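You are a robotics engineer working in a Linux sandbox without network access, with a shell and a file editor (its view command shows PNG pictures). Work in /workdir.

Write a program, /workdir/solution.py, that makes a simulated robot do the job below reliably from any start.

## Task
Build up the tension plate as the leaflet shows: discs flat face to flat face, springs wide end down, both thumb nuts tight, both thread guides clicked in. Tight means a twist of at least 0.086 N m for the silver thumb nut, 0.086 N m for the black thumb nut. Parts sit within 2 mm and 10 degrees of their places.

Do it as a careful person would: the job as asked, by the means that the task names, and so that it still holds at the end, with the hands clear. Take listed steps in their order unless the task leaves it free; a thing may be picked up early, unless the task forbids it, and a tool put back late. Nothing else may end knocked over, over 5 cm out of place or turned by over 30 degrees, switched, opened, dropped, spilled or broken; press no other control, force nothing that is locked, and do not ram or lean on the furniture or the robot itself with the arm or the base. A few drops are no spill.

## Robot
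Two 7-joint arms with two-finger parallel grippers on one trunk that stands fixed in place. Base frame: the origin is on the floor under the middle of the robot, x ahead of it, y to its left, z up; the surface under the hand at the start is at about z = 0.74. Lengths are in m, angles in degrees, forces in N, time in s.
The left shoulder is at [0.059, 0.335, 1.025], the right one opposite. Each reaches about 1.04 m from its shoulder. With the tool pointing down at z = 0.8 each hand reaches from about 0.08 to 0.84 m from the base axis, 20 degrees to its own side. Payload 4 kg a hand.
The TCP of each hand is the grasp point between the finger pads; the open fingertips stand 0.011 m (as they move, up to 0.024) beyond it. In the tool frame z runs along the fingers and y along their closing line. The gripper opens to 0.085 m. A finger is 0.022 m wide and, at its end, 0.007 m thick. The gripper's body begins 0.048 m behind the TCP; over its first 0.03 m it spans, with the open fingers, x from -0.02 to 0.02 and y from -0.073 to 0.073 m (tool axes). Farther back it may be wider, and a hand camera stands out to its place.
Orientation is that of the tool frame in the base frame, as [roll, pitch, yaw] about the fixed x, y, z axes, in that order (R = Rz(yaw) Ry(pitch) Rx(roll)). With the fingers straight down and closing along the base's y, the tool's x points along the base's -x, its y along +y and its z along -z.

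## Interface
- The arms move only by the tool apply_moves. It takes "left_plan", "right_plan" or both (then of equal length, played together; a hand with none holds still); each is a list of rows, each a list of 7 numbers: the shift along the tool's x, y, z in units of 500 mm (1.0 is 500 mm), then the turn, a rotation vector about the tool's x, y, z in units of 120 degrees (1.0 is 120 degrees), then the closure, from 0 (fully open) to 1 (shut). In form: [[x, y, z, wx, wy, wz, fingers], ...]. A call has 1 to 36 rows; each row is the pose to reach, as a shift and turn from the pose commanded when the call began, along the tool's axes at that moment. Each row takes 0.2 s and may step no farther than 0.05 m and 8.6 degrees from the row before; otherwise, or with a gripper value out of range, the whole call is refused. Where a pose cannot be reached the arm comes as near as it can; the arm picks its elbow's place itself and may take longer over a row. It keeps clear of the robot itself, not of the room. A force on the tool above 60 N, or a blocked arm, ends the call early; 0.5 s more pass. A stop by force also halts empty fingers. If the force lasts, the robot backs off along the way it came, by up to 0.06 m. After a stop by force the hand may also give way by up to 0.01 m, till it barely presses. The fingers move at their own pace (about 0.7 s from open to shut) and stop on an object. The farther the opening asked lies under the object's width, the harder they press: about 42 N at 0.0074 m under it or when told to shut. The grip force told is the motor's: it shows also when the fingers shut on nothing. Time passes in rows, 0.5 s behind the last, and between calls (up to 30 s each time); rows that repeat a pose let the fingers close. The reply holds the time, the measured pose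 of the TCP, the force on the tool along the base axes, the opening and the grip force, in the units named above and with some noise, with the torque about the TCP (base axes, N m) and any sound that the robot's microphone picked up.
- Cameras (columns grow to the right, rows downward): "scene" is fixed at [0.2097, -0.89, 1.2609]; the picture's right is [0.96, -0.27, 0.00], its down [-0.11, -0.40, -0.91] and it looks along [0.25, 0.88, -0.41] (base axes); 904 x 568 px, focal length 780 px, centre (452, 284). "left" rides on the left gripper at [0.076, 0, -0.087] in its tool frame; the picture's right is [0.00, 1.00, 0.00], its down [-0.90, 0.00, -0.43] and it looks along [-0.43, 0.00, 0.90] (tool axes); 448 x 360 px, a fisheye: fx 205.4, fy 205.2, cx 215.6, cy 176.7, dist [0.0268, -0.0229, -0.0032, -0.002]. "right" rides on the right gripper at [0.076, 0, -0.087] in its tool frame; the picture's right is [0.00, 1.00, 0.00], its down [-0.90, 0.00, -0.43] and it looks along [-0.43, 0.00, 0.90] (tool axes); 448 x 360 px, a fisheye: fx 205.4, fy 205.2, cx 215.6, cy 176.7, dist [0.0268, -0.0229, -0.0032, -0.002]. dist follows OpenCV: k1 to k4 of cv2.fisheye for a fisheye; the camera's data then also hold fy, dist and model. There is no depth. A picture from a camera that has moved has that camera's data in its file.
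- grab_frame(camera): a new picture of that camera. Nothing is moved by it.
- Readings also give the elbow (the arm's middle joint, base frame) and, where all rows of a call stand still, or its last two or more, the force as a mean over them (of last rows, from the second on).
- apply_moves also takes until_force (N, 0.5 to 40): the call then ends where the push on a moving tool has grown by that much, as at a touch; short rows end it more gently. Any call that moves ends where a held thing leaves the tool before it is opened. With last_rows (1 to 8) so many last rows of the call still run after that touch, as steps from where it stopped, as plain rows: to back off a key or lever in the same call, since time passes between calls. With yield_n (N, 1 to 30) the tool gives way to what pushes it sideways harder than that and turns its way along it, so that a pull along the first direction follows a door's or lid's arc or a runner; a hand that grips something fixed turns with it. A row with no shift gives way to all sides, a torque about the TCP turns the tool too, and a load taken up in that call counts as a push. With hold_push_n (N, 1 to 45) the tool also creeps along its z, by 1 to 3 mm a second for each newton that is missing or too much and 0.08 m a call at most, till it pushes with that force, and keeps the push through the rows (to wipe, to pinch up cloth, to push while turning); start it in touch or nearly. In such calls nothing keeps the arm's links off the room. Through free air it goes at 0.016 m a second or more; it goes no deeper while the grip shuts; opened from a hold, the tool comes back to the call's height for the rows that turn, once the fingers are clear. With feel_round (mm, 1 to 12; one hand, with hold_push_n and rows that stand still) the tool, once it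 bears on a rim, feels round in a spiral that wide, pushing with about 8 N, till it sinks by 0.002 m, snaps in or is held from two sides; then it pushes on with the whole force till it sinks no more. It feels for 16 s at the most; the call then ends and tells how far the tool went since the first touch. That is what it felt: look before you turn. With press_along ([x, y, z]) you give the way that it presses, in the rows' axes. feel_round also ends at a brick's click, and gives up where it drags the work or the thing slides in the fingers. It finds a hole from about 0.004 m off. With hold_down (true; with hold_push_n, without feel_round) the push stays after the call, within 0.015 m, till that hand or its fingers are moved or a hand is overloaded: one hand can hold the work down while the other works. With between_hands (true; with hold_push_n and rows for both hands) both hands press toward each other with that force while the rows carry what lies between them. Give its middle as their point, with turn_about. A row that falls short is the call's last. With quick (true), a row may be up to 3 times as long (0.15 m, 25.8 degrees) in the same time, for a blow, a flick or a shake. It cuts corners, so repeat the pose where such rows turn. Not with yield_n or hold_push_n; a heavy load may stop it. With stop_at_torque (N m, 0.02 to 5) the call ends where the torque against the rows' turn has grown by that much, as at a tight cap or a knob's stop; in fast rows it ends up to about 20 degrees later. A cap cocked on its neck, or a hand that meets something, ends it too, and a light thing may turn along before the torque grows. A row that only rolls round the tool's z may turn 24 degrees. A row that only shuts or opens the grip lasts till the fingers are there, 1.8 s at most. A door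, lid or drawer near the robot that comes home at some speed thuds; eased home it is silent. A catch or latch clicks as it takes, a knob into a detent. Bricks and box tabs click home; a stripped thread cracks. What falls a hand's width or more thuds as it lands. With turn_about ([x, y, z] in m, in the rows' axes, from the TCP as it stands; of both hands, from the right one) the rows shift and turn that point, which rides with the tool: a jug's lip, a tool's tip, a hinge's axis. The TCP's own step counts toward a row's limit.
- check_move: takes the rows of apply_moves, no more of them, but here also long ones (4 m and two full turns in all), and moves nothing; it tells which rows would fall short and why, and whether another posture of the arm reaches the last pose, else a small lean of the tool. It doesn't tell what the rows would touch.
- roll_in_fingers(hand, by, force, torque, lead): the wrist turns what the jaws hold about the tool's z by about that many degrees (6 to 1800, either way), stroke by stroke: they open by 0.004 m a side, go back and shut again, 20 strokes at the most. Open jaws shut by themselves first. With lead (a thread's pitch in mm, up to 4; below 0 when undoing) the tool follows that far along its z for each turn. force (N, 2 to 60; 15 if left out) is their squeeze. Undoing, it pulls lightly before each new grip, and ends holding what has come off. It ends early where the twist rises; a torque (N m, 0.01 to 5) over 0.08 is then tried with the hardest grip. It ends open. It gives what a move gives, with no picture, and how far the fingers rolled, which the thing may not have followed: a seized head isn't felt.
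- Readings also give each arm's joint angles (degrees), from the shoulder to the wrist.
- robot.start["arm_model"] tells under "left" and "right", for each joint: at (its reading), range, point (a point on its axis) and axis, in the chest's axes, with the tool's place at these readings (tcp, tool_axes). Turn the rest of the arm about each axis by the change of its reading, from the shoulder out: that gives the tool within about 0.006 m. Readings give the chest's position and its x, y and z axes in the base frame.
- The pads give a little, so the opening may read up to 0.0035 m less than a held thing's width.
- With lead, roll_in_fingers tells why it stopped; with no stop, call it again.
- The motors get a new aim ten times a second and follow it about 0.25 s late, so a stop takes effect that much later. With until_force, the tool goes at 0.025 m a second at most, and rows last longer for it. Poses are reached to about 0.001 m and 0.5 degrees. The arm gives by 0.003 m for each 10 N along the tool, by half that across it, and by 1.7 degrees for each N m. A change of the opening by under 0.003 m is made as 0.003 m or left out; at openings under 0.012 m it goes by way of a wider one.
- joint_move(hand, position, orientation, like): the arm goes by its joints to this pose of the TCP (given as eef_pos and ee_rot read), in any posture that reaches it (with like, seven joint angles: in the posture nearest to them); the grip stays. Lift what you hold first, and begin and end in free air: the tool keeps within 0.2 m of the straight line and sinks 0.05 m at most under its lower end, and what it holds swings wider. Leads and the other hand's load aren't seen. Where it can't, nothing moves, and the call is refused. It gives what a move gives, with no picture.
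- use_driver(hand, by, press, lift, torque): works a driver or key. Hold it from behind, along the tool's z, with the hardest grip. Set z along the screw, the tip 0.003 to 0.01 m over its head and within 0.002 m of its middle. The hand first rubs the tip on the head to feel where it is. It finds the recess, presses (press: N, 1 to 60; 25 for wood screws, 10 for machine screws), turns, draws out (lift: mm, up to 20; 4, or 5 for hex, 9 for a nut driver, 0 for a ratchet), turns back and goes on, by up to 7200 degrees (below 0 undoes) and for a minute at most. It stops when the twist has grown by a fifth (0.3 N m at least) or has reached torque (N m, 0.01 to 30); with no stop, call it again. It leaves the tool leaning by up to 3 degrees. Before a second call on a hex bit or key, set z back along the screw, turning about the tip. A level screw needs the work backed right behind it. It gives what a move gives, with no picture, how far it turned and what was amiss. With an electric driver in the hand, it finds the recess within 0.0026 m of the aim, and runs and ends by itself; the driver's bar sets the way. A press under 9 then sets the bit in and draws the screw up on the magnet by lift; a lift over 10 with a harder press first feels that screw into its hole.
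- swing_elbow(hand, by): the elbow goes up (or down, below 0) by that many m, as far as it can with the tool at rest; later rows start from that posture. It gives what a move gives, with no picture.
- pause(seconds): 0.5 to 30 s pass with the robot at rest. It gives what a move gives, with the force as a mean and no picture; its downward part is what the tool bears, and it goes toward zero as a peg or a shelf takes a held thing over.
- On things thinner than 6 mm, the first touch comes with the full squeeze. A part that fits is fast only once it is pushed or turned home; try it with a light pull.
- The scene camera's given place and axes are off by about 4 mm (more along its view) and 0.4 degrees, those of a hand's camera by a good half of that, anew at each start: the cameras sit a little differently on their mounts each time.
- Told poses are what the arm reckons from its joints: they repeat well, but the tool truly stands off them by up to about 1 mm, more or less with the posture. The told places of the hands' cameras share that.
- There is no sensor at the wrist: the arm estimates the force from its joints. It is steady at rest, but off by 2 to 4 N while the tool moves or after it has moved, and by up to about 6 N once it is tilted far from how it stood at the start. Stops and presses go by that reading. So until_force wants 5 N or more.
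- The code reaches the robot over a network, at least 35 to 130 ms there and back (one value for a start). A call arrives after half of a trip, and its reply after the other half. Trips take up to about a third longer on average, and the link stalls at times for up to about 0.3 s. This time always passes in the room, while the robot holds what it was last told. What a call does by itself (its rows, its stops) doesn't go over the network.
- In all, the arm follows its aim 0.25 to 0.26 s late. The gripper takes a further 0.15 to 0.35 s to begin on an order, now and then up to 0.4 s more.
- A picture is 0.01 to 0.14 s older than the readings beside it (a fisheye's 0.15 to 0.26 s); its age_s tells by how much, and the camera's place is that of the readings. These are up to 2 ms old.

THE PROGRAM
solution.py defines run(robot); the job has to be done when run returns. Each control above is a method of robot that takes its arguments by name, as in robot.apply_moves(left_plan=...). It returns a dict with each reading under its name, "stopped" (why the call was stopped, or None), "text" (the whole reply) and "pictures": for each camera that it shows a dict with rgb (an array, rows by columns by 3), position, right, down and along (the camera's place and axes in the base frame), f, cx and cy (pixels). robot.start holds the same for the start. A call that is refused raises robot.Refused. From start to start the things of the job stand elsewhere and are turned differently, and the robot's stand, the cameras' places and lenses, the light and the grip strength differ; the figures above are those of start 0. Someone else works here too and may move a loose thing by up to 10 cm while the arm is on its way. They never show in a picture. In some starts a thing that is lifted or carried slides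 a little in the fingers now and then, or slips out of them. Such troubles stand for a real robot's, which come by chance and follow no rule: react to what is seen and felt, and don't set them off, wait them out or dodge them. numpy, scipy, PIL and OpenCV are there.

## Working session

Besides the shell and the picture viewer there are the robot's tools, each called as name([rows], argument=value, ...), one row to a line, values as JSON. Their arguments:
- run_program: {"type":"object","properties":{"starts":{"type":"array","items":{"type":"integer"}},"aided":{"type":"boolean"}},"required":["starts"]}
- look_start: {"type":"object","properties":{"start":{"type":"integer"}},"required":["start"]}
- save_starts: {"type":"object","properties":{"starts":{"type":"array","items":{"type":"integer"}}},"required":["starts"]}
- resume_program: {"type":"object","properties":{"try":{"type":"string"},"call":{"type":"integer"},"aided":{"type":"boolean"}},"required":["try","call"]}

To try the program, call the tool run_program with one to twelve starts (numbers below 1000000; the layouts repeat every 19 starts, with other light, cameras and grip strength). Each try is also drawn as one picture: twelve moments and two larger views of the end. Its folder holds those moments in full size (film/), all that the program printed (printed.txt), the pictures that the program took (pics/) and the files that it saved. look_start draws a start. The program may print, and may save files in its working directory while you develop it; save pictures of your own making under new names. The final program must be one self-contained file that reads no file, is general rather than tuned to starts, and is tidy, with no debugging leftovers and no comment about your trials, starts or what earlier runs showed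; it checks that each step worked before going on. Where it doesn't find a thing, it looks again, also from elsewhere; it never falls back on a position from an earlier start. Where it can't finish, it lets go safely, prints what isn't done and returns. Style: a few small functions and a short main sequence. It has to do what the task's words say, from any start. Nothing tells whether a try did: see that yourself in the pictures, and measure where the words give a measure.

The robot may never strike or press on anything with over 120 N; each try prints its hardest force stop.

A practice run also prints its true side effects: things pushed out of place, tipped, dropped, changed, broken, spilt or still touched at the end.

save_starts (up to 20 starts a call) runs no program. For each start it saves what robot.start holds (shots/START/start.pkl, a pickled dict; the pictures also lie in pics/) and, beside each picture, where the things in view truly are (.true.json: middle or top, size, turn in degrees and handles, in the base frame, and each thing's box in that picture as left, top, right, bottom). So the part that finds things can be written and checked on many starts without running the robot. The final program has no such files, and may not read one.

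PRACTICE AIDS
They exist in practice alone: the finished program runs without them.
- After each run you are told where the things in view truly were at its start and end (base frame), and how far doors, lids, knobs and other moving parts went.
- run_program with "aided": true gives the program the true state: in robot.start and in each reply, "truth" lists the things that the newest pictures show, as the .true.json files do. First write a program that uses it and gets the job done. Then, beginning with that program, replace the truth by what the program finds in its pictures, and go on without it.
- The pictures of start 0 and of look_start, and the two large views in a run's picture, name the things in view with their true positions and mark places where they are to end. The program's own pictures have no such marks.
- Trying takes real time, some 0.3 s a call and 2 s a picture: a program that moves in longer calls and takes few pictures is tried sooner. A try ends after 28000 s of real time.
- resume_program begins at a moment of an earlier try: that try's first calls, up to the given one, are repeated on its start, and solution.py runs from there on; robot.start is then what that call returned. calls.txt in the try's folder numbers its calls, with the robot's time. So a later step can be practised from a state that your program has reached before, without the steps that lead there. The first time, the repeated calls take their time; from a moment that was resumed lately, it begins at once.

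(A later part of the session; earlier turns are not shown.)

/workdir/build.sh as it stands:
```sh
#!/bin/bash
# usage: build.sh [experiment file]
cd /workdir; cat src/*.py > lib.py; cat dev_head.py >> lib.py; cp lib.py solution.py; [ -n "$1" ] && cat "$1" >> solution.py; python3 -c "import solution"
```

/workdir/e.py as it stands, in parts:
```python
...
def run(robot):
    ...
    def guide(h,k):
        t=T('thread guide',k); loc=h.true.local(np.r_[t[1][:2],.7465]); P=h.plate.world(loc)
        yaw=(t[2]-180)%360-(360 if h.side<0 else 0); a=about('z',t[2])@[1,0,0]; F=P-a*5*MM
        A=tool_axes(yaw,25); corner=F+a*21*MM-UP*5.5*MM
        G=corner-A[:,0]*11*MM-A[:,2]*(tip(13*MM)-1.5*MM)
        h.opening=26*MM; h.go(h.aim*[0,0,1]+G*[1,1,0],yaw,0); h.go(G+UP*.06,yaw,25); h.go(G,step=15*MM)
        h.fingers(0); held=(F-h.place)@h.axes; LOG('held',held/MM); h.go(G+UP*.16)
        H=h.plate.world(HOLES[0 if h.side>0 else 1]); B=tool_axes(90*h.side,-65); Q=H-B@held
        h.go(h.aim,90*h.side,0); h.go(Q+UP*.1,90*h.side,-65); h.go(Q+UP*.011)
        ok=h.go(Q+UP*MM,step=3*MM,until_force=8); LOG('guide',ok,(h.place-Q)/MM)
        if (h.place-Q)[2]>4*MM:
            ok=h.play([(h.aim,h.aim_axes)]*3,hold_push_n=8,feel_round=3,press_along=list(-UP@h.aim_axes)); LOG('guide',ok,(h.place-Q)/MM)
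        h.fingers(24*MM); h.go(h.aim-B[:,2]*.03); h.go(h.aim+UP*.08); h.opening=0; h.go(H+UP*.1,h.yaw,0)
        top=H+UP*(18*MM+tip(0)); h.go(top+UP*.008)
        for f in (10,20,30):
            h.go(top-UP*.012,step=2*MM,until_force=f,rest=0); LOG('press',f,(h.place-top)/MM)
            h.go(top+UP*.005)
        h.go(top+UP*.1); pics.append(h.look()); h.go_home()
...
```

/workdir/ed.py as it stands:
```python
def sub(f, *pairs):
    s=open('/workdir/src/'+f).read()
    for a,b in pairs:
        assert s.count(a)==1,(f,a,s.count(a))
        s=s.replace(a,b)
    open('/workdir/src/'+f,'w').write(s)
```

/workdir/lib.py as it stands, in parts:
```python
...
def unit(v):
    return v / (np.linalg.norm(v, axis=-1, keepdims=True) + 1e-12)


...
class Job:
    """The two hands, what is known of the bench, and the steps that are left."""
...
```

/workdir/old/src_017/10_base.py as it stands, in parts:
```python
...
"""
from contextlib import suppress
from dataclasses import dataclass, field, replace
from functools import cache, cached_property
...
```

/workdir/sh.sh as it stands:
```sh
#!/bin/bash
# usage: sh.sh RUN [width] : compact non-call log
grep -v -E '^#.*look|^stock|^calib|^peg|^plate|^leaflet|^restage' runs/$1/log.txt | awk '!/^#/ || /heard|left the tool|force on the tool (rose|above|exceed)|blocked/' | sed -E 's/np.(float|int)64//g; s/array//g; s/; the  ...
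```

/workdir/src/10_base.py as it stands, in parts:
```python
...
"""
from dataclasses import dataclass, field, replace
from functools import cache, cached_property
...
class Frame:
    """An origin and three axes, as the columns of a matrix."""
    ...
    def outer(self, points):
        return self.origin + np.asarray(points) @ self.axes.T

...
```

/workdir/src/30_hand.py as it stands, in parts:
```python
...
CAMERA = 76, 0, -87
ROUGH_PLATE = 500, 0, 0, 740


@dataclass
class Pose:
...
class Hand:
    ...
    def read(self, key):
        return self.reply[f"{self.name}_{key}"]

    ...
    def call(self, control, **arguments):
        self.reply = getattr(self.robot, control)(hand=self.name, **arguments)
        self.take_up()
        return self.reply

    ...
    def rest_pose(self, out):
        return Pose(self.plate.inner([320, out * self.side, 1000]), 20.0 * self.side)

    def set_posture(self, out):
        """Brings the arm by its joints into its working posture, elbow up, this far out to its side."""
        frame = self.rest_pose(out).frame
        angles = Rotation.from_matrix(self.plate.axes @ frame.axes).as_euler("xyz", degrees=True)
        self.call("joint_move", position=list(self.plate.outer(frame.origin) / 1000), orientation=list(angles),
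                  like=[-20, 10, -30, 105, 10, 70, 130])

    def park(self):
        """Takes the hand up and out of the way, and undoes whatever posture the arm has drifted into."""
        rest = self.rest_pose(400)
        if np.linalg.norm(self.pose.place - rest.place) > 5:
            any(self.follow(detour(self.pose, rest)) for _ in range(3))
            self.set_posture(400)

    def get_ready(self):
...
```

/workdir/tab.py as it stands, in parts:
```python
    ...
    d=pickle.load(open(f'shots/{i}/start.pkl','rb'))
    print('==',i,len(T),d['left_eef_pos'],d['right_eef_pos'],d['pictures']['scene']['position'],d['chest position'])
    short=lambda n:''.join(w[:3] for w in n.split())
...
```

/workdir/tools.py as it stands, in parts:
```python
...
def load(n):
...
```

```bash
cd /workdir; cat > t37.py <<'E'
from lib import *
import pickle,glob
s=pickle.load(open(glob.glob('/workdir/shots/*/start.pkl')[0],'rb'))
print([k for k in s if 'chest' in k], s['chest position'], s['chest axes'])
def fk(name,angles):
    m=s['arm_model'][name]; origin,axes=np.array(m['tcp']),np.array(m['tool_axes']).T
    for point,axis,turn in reversed(list(zip(m['point'],m['axis'],np.subtract(angles,m['at'])))):
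        R=Rotation.from_rotvec(unit(np.array(axis))*turn,degrees=True).as_matrix()
        origin,axes=point+R@(origin-point),R@axes
    return origin+s['chest position'],axes
for name,j in [('left',[63,33,116,119,150,-79,44]),('left',[71,24,113,119,157,-72,32]),('right',[0,84,-122,109,-108,-117,175]),('left',[4,-2,18,118,1,64,174]),('right',[0,-2,15,118,0,64,175])]:
    o,a=fk(name,j); print(name,o,Rotation.from_matrix(a).as_euler('xyz',degrees=True))
    arm=[-25,5,0,138]
    way=[j,arm+[j[4],-10,j[6]],arm+[0,10,130],[-20,-2,0,118,0,64,174]]
    for p,q in zip(way,way[1:]):
        P=np.array([fk(name,np.add(p,t*np.subtract(q,p)))[0] for t in np.linspace(0,1,11)])
        L=np.linspace(P[0],P[-1],50)
        print('  dev',max(np.linalg.norm(L-x,axis=1).min() for x in P).round(2),P.min(0),P.max(0))
E
python3 t37.py
```

```text
['chest position', 'chest axes'] [0.0001, 0.0, 1.0248] [[1.0, 0.0004, 0.0], [-0.0004, 1.0, 0.0], [0.0, 0.0, 1.0]]
left [0.32 0.4  1.  ] [-179.69   -0.26 -160.32]
  dev 0.07 [0.32 0.4  0.88] [0.41 0.46 1.  ]
  dev 0.05 [0.39 0.46 0.92] [0.44 0.51 0.95]
  dev 0.01 [0.31 0.42 0.92] [0.39 0.48 1.  ]
left [0.32 0.4  1.  ] [ 179.72    0.2  -160.73]
  dev 0.05 [0.32 0.4  0.89] [0.4  0.47 1.  ]
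  dev 0.05 [0.39 0.47 0.92] [0.44 0.51 0.95]
  dev 0.01 [0.31 0.42 0.92] [0.39 0.48 1.  ]
right [ 0.36 -0.09  0.92] [-179.75   -0.64  110.22]
  dev 0.11 [ 0.36 -0.54  0.83] [ 0.44 -0.09  0.94]
  dev 0.04 [ 0.39 -0.54  0.92] [ 0.43 -0.48  0.95]
  dev 0.01 [ 0.31 -0.48  0.92] [ 0.39 -0.42  1.  ]
left [0.32 0.4  1.  ] [ 179.71   -0.07 -160.45]
  dev 0.03 [0.32 0.4  0.96] [0.47 0.52 1.  ]
  dev 0.0 [0.39 0.48 0.92] [0.47 0.52 0.98]
  dev 0.01 [0.31 0.42 0.92] [0.39 0.48 1.  ]
right [ 0.32 -0.4   1.  ] [179.49  -0.11 160.01]
  dev 0.03 [ 0.32 -0.52  0.96] [ 0.47 -0.4   1.  ]
  dev 0.0 [ 0.39 -0.52  0.92] [ 0.47 -0.48  0.98]
  dev 0.01 [ 0.31 -0.48  0.92] [ 0.39 -0.42  1.  ]
```

```bash
cd /workdir; for r in 43 44 49 52 47; do echo "--- $r"; ./sh.sh 036_start$r 170 | grep -B7 -A9 TROUBLE | head -44; done
```

```text
--- 43
over 90 -0.0
sunk 12.3 of 22.1
felt 21.3 [-1.4 0.0]
post -0.6 0.4 +0.0
===== small beehive spring at the pre-tension post
inspect small beehive spring [-180.9 323.2 7.] 0.6 -> [-180.9 322.9 7.] [0. 0. 1.] 0.6
grip left [-182.3, 326.7, 27.0], yaw=110, tilt=-10, lean=0 o28.3 False
TROUBLE the fingers met something beside the small beehive spring
post -0.3 -0.3 +1.0
inspect small beehive spring [-180.6 323.5 7.] 0.6 -> [-180.9 323.6 7.] [0. 0. 1.] 0.6
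grip left [-181.6, 327.6, 27.0], yaw=100, tilt=-10, lean=0 o28.2 False
width 13.2 14.4
inspect small beehive spring [-109.9 19.6 7.1] 1.0 -> [-109.2 19.9 7.] [0. 0. 1.] 0.6
grip left [-109.2, 19.9, 25.4], yaw=90, tilt=0, lean=0.0 o28.3 False
width 14.0 14.4
over 90 -0.0
sunk 19.7 of 19.8
--- 44
#174 w 0.0 28.8 heard: snap | stopped in row 15 right hand: the force on the tool changed by as much as was asked
proud 0.0 True
post 0.0 0.4 +0.5
===== thread guide at the left hole
inspect thread guide [-83.6 62.3 13.] 0.5 -> [-88.6 67.4 6.5] [0.8 -0.5 0.] 0.4
grip left [-76.7, 59.1 , 27.5], yaw=144.9, tilt=25, lean=0.0 o26.9 False
width 0.0 13.0
TROUBLE the fingers did not close on the thread guide
post 0.0 0.0 +0.0
inspect thread guide [-73.1 0.0 13.] 0.4 -> [-77.3 6.6 6.5] [0.7 -0.7 0.] 0.4
grip left [-67.0, -3.6, 27.5], yaw=134.7, tilt=25, lean=0.0 o20.9 False
width 12.9 13.0
over 90 -64.9
sunk 6.3 of 7
#290 w 0.0 25.7 heard: snap | stopped in row 15 left hand: the force on the tool changed by as much as was asked
proud 0.1 True
post 0.0 0.3 +0.5
--- 49
over -90 -0.0
sunk 47.2 of 47.5
post -1.5 0.7 +1.0
===== thread guide at the right hole
inspect thread guide [81.8 -0.9 6.1] 0.4 -> [81.6 -1.3 6.4] [-0.7 -0.6 0.] 0.4
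grip right [66. , -14.5, 29.7], yaw=-140, tilt=-30, lean=0 o20.8 False
width 0.0 13.0
TROUBLE the fingers did not close on the thread guide
post 0.0 0.0 +0.5
inspect thread guide [75.8 -1.0 13.] 0.4 -> [80.8 2.4 6.1] [-0.7 -0.6 0.] 0.5
grip left [68.6, -5.7, 27.4], yaw=30, tilt=20, lean=0 o21.2 False
width 12.7 13.0
inspect thread guide [-140.7 -19.8 6.9] 1.0 -> [-141.8 -22.1 6.5] [0.9 0.2 0.] 0.5
grip right [-127.7, -18.2, 27.5], yaw=-164.7, tilt=25, lean=0.0 o26.9 False
width 12.7 13.0
over -90 -64.9
sunk 6.7 of 7
#280 w 0.0 16.7 heard: snap | stopped in row 14 right hand: the force on the tool changed by as much as was asked
proud 0.2 True
post 0.0 0.3 +1.0
===== thread guide at the left hole
inspect thread guide [132.9 -246.0 13.] 0.3 -> [148.7 -250.9 6.5] [-0.9 0.3 0.] 0.5
grip right [143.8, -264.5, 23.8], yaw=-110, tilt=-50, lean=0 o40.4 False
width 0.0 26.0
TROUBLE the fingers did not close on the thread guide
post 0.0 0.0 -0.5
inspect thread guide [45.4 -282.7 13.] 0.3 -> [53. -283.1 6.5] [-0.9 0.1 0.] 0.5
grip right [46.1, -281.8, 25.9], yaw=-190, tilt=0, lean=0 o27.2 False
width 12.7 13.0
inspect thread guide [-139.2 -19.8 6.4] 1.0 -> [-139.5 -19.2 6.5] [0. -1. 0.] 0.5
grip left [-139.4, -33.8, 27.5], yaw=90.2, tilt=25, lean=0.0 o26.9 False
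width 12.7 13.0
over 90 -64.9
sunk 6.8 of 7
--- 52
felt 15.5 [-1.4 -0.8]
sunk 15.5 of 20.0
felt 15.6 [-0.2 -0.8]
sunk 15.6 of 20.0
felt 15.5 [-1.9 -0.6]
sunk 15.6 of 20.0
felt 15.5 [-0.3 -1.1]
TROUBLE the small beehive spring at the pre-tension post did not go on
post -0.2 -0.3 +1.0
inspect small beehive spring [-99.3 0.1 7.] 0.6 -> [-99.3 -0.0 7.] [0. 0. 1.] 0.7
grip right [-99.3 , -0.0, 25.4], yaw=-90, tilt=0, lean=0.0 o28.3 False
width 14.3 14.4
over -90 -0.0
sunk 0.5 of 20.0
felt 20.8 [-0.4 0.1]
post -0.2 0.2 -1.0
===== large beehive spring at the main post
--- 47
===== blue spacer barrel at the main post
inspect blue spacer barrel [-96.3 -118.9 5.] 0.9 -> [-96.1 -119.2 5.] [0. 0. 1.] 0.9
grip right [-96.1, -119.2, 25.6], yaw=-90, tilt=0, lean=0.0 o37.9 False
width 0.0 24.0
TROUBLE the fingers did not close on the blue spacer barrel
post -1.4 -1.4 -1.0
inspect blue spacer barrel [-156.7 -196.2 5.] 1.0 -> [-156.1 -196.2 5.] [0. 0. 1.] 0.9
grip right [-156.1, -196.2, 25.6], yaw=-90, tilt=0, lean=0.0 o37.9 False
width 23.8 24.0
over -90 -0.0
sunk 47.8 of 47.5
post -1.4 0.7 +0.5
===== thread guide at the right hole
inspect thread guide [-137.5 -31.7 6.5] 0.5 -> [-136.9 -31.7 6.5] [0.9 0.3 0.] 0.4
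--
post -0.3 0.2 -0.5
===== large beehive spring at the main post
inspect large beehive spring [-158.2 -150.4 9.] 0.7 -> [-158.0 -150.7 9.] [0. 0. 1.] 0.6
grip right [-158.0, -150.7 , 25.3], yaw=-90, tilt=0, lean=0.0 o32.3 False
width 19.0 18.4
over -90 -0.0
#641 w 0.0 24.5 heard: thud | stopped in row 10 right hand: the held thing left the tool
TROUBLE the right hand did not get there stopped in row 10 right hand: the held thing left the tool
post -0.2 -0.3 +0.5
inspect large beehive spring [-70.5 -72.5 9.] 0.6 -> [-70.3 -73.0 9.] [0. 0. 1.] 0.6
grip right [-70.3, -73.0, 25.3], yaw=-150, tilt=0, lean=0.0 o32.3 False
width 18.0 18.4
over -90 -0.0
sunk 23.3 of 23.5
post -0.2 0.2 -0.5
===== black thumb nut at the main post
inspect black thumb nut [-125.5 -389.1 8.5] 1.0 -> [-124.9 -389.2 8.5] [0. 0. 1.] 0.8
```

```bash
cd /workdir; python3 - <<'E'
from ed import sub
sub('30_hand.py',('''    def set_posture(self, out):
        """Brings the arm by its joints into its working posture, elbow up, this far out to its side."""
        frame = self.rest_pose(out).frame
        angles = Rotation.from_matrix(self.plate.axes @ frame.axes).as_euler("xyz", degrees=True)
        self.call("joint_move", position=list(self.plate.outer(frame.origin) / 1000), orientation=list(angles),
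                  like=[-20, 10, -30, 105, 10, 70, 130])
''','''    def tool_at(self, angles):
        """Where the tool would be in the base frame at these joint angles."""
        model = self.robot.start["arm_model"][self.name]
        tool = Frame(np.array(model["tcp"]), np.transpose(model["tool_axes"]))
        for point, axis, turn in list(zip(model["point"], model["axis"], np.subtract(angles, model["at"])))[::-1]:
            rotation = Rotation.from_rotvec(np.multiply(axis, turn), degrees=True).as_matrix()
            tool = Frame(point + rotation @ (tool.origin - point), rotation @ tool.axes)
        chest = Frame(np.array(self.reply["chest position"]), np.transpose(self.reply["chest axes"]))
        return Frame(1000 * chest.outer(tool.origin), chest.axes @ tool.axes)

    def move_joints(self, tool, like):
        angles = Rotation.from_matrix(tool.axes).as_euler("xyz", degrees=True)
        self.call("joint_move", position=list(tool.origin / 1000), orientation=list(angles), like=like)

    def set_posture(self, out):
        """Brings the arm into its working posture, this far out to its side; a wrist bent backward is first made straight."""
        roll, bend, turn = self.read("joint angles")[4:]
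        for wrist in ([roll, -10, turn], [0, 10, 130]) if bend < 0 else ():
            self.move_joints(self.tool_at(STRAIGHT_ARM + wrist), STRAIGHT_ARM + wrist)
        rest = self.rest_pose(out).frame
        self.move_joints(Frame(self.plate.outer(rest.origin), self.plate.axes @ rest.axes), WORKING_POSTURE)
'''),('''            self.set_posture(400)
''','''            with suppress(self.robot.Refused):
                self.set_posture(400)
'''),('''ROUGH_PLATE = 500, 0, 0, 740
''','''ROUGH_PLATE = 500, 0, 0, 740
WORKING_POSTURE = [-20, 10, -30, 105, 10, 70, 130]
STRAIGHT_ARM = [-25, 5, 0, 138]
'''))
sub('10_base.py',("from dataclasses","from contextlib import suppress\nfrom dataclasses"))
E
cat mkres.sh res_head.py; sed -n 212,219p runs/036_start46/calls.txt | cut -c1-150
```

```text
#!/bin/bash
# usage: mkres.sh RUN FIRSTSTEP NSTEPS : experiment that goes on with the job from a resumed moment
cat res_head.py > expr.py; cat >> expr.py <<EOT
def run(robot):
    robot = Spy(robot); job = restore(robot, '$1'); job.todo = STEPS[$2:]
    for h in job.hands: h.opening = h.width
    job.bench.pillars += [Part(s.kind, s.place, UP).pillar for s in STEPS[:$2]]
    job.look_again()
    for _ in range($3):
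        LOG("=====", job.todo[0])
        if t := job.attempt(job.do, job.todo[0]): print(t); break
        job.todo.pop(0)
EOT
./build.sh expr.py
import re as _re, glob as _glob
def restore(robot, run):
    job = Job(robot); L = open(f'/workdir/runs/{run}/log.txt').read().split('\n')
    for h in job.hands:
        x = [l for l in L if l.startswith('calib ' + h.name)][-1]; a = _re.findall(r'\[([^\]]*)\]', x)
        o = np.array(a[1].split(), float); h.mount = np.array(a[0].split(), float)
        h.plate = Frame.flat(o[0], o[1], float(x.split(']')[-1].split()[0]), o[2]); h.take_up()
    b, l = _pk.load(open(_glob.glob(f'/workdir/runs/{run}/k*_bench.pkl')[0], 'rb'))['info']
    job.bench = Bench([Frame(*x) for x in b], Frame(l[0], l[1] @ LEAFLET_LEAN.T))
    return job
def truth_of(name, hand):
    return [(hand.plate.inner(np.array(t['centre']) * 1000), t['yaw'], t.get('tilt')) for t in LAST if t['name'] == name]
212 402.4 s apply_moves
213 405.2 s apply_moves
214 407.0 s apply_moves
215 409.2 s apply_moves
216 416.6 s apply_moves
217 416.9 s check_move
218 422.2 s apply_moves
219 424.8 s apply_moves
```

```bash
cd /workdir; python3 - <<'E'
s=open('res_head.py').read()
s=s.replace("    job = Job(robot);","    robot.start.setdefault('arm_model', _pk.load(open(_glob.glob('/workdir/shots/*/start.pkl')[0], 'rb'))['arm_model'])\n    job = Job(robot);")
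open('res_head.py','w').write(s)
E
./mkres.sh 036_start46 2 1
```

```text
(no output)
```

resume_program(try="036_start46", call=221)

```text
start 46: the program ran to its end; ended at 609 s after 91 calls; force stops 0; side effects: none; picture: runs/037_start46/film.png
truly, at the start (base frame, m): white felt washer middle [0.366, 0.408, 0.762], turned 109.0 degrees; small tension disc middle [0.384, 0.355, 0.759], turned 109.0 degrees; small tension disc middle [0.403, 0.302, 0.762], turned 109.0 degrees; small spring seat middle [0.421, 0.249, 0.762], turned 109.0 degrees; small beehive spring middle [0.593, 0.401, 0.747], turned 106.0 degrees; blue spacer barrel middle [0.404, 0.136, 0.745], turned 62.0 degrees; red felt washer middle [0.391, -0.077, 0.762], turned 78.0 degrees; large tension disc middle [0.38, -0.132, 0.759], turned 78.0 degrees; large tension disc middle [0.369, -0.187, 0.762], turned 78.0 degrees; large spring seat middle [0.358, -0.242, 0.762], turned 78.0 degrees; large beehive spring middle [0.369, -0.319, 0.749], turned 42.0 degrees; silver thumb nut middle [0.572, 0.096, 0.756], turned -147.0 degrees; thread guide middle [0.551, 0.35, 0.747], turned 171.0 degrees; black thumb nut middle [0.36, 0.016, 0.748], turned 179.0 degrees; thread guide middle [0.624, -0.167, 0.747], turned -90.0 degrees; peg board middle [0.404, -0.166, 0.752], turned -102.0 degrees
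truly, at the end (base frame, m): white felt washer middle [0.366, 0.408, 0.762], turned 109.0 degrees; small tension disc middle [0.384, 0.355, 0.759], turned 109.0 degrees; small tension disc middle [0.403, 0.302, 0.762], turned 109.0 degrees; small spring seat middle [0.421, 0.249, 0.762], turned 109.0 degrees; small beehive spring middle [0.593, 0.401, 0.747], turned 106.0 degrees; blue spacer barrel middle [0.53, 0.067, 0.779], turned 68.0 degrees; red felt washer middle [0.391, -0.077, 0.762], turned 78.0 degrees; large tension disc middle [0.38, -0.132, 0.759], turned 78.0 degrees; large tension disc middle [0.369, -0.187, 0.762], turned 78.0 degrees; large spring seat middle [0.358, -0.242, 0.762], turned 78.0 degrees; large beehive spring middle [0.369, -0.319, 0.749], turned 42.0 degrees; silver thumb nut middle [0.572, 0.096, 0.756], turned -147.0 degrees; thread guide middle [0.53, 0.182, 0.779], turned 65.0 degrees; black thumb nut middle [0.36, 0.016, 0.748], turned 179.0 degrees; thread guide middle [0.53, 0.018, 0.779], turned -104.0 degrees; leaflet middle [0.684, 0.1, 0.887], turned -90.0 degrees
```

```bash
cd /workdir; grep -n -B2 -A1 ' joint l' runs/037_start46/log.txt | head -14 | cut -c1-200; ./build.sh; cp -r src old/src_037
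```

```text
1-#1 t=433.9 apply l n=22  [0.3205, 0.4006, 0.9992] [-179.8, -0.1, -160.0] F [0.3, 0.0, 0.1] w 0.0203 0.1 j [71, 23, 113, 119, 158, -72, 31] 
2:#2 t=439.6 joint l n=0  [0.4038, 0.4669, 0.9195] [179.2, 27.8, -164.9] F [-1.0, -0.1, 0.5] w 0.0203 0.0 j [-23, 5, 2, 138, 156, -10, 32] 
3:#3 t=448.2 joint l n=0  [0.3924, 0.4832, 0.917] [-158.9, 17.2, -102.0] F [-0.2, -1.1, 1.5] w 0.0203 0.1 j [-27, 5, -3, 138, 4, 10, 126] 
4:#4 t=451.7 joint l n=0  [0.3202, 0.3998, 1.0] [-179.8, 0.0, -160.0] F [1.1, 0.6, 0.3] w 0.0203 0.0 j [-9, -2, 7, 118, 0, 64, 175] 
5-#5 t=457.0 apply r n=22  [0.5168, 0.0945, 0.8879] [179.9, 0.4, 60.1] F [1.2, -0.9, -0.4] w 0.0853 0.1 j [52, 51, 21, 57, -17, 74, 27] 
--
66-#54 look left
67-#55 t=538.5 apply l n=22  [0.3206, 0.4, 1.0005] [-179.9, -0.2, -160.1] F [1.0, 0.5, 0.5] w 0.0853 0.2 j [-28, -1, -12, 117, 0, 65, 176] 
68:#56 t=540.2 joint l n=0  [0.3205, 0.4001, 1.0005] [-179.9, -0.2, -160.1] F [0.8, 0.9, 0.5] w 0.0853 0.1 j [-24, -2, -8, 117, 0, 65, 176] 
69-#57 t=544.4 apply r n=17  [0.432, 0.0245, 0.7915] [180.0, -0.4, 90.4] F [0.7, -2.0, 0.2] w 0.0853 0.0 j [50, 44, 11, 92, -11, 45, 56] 
```

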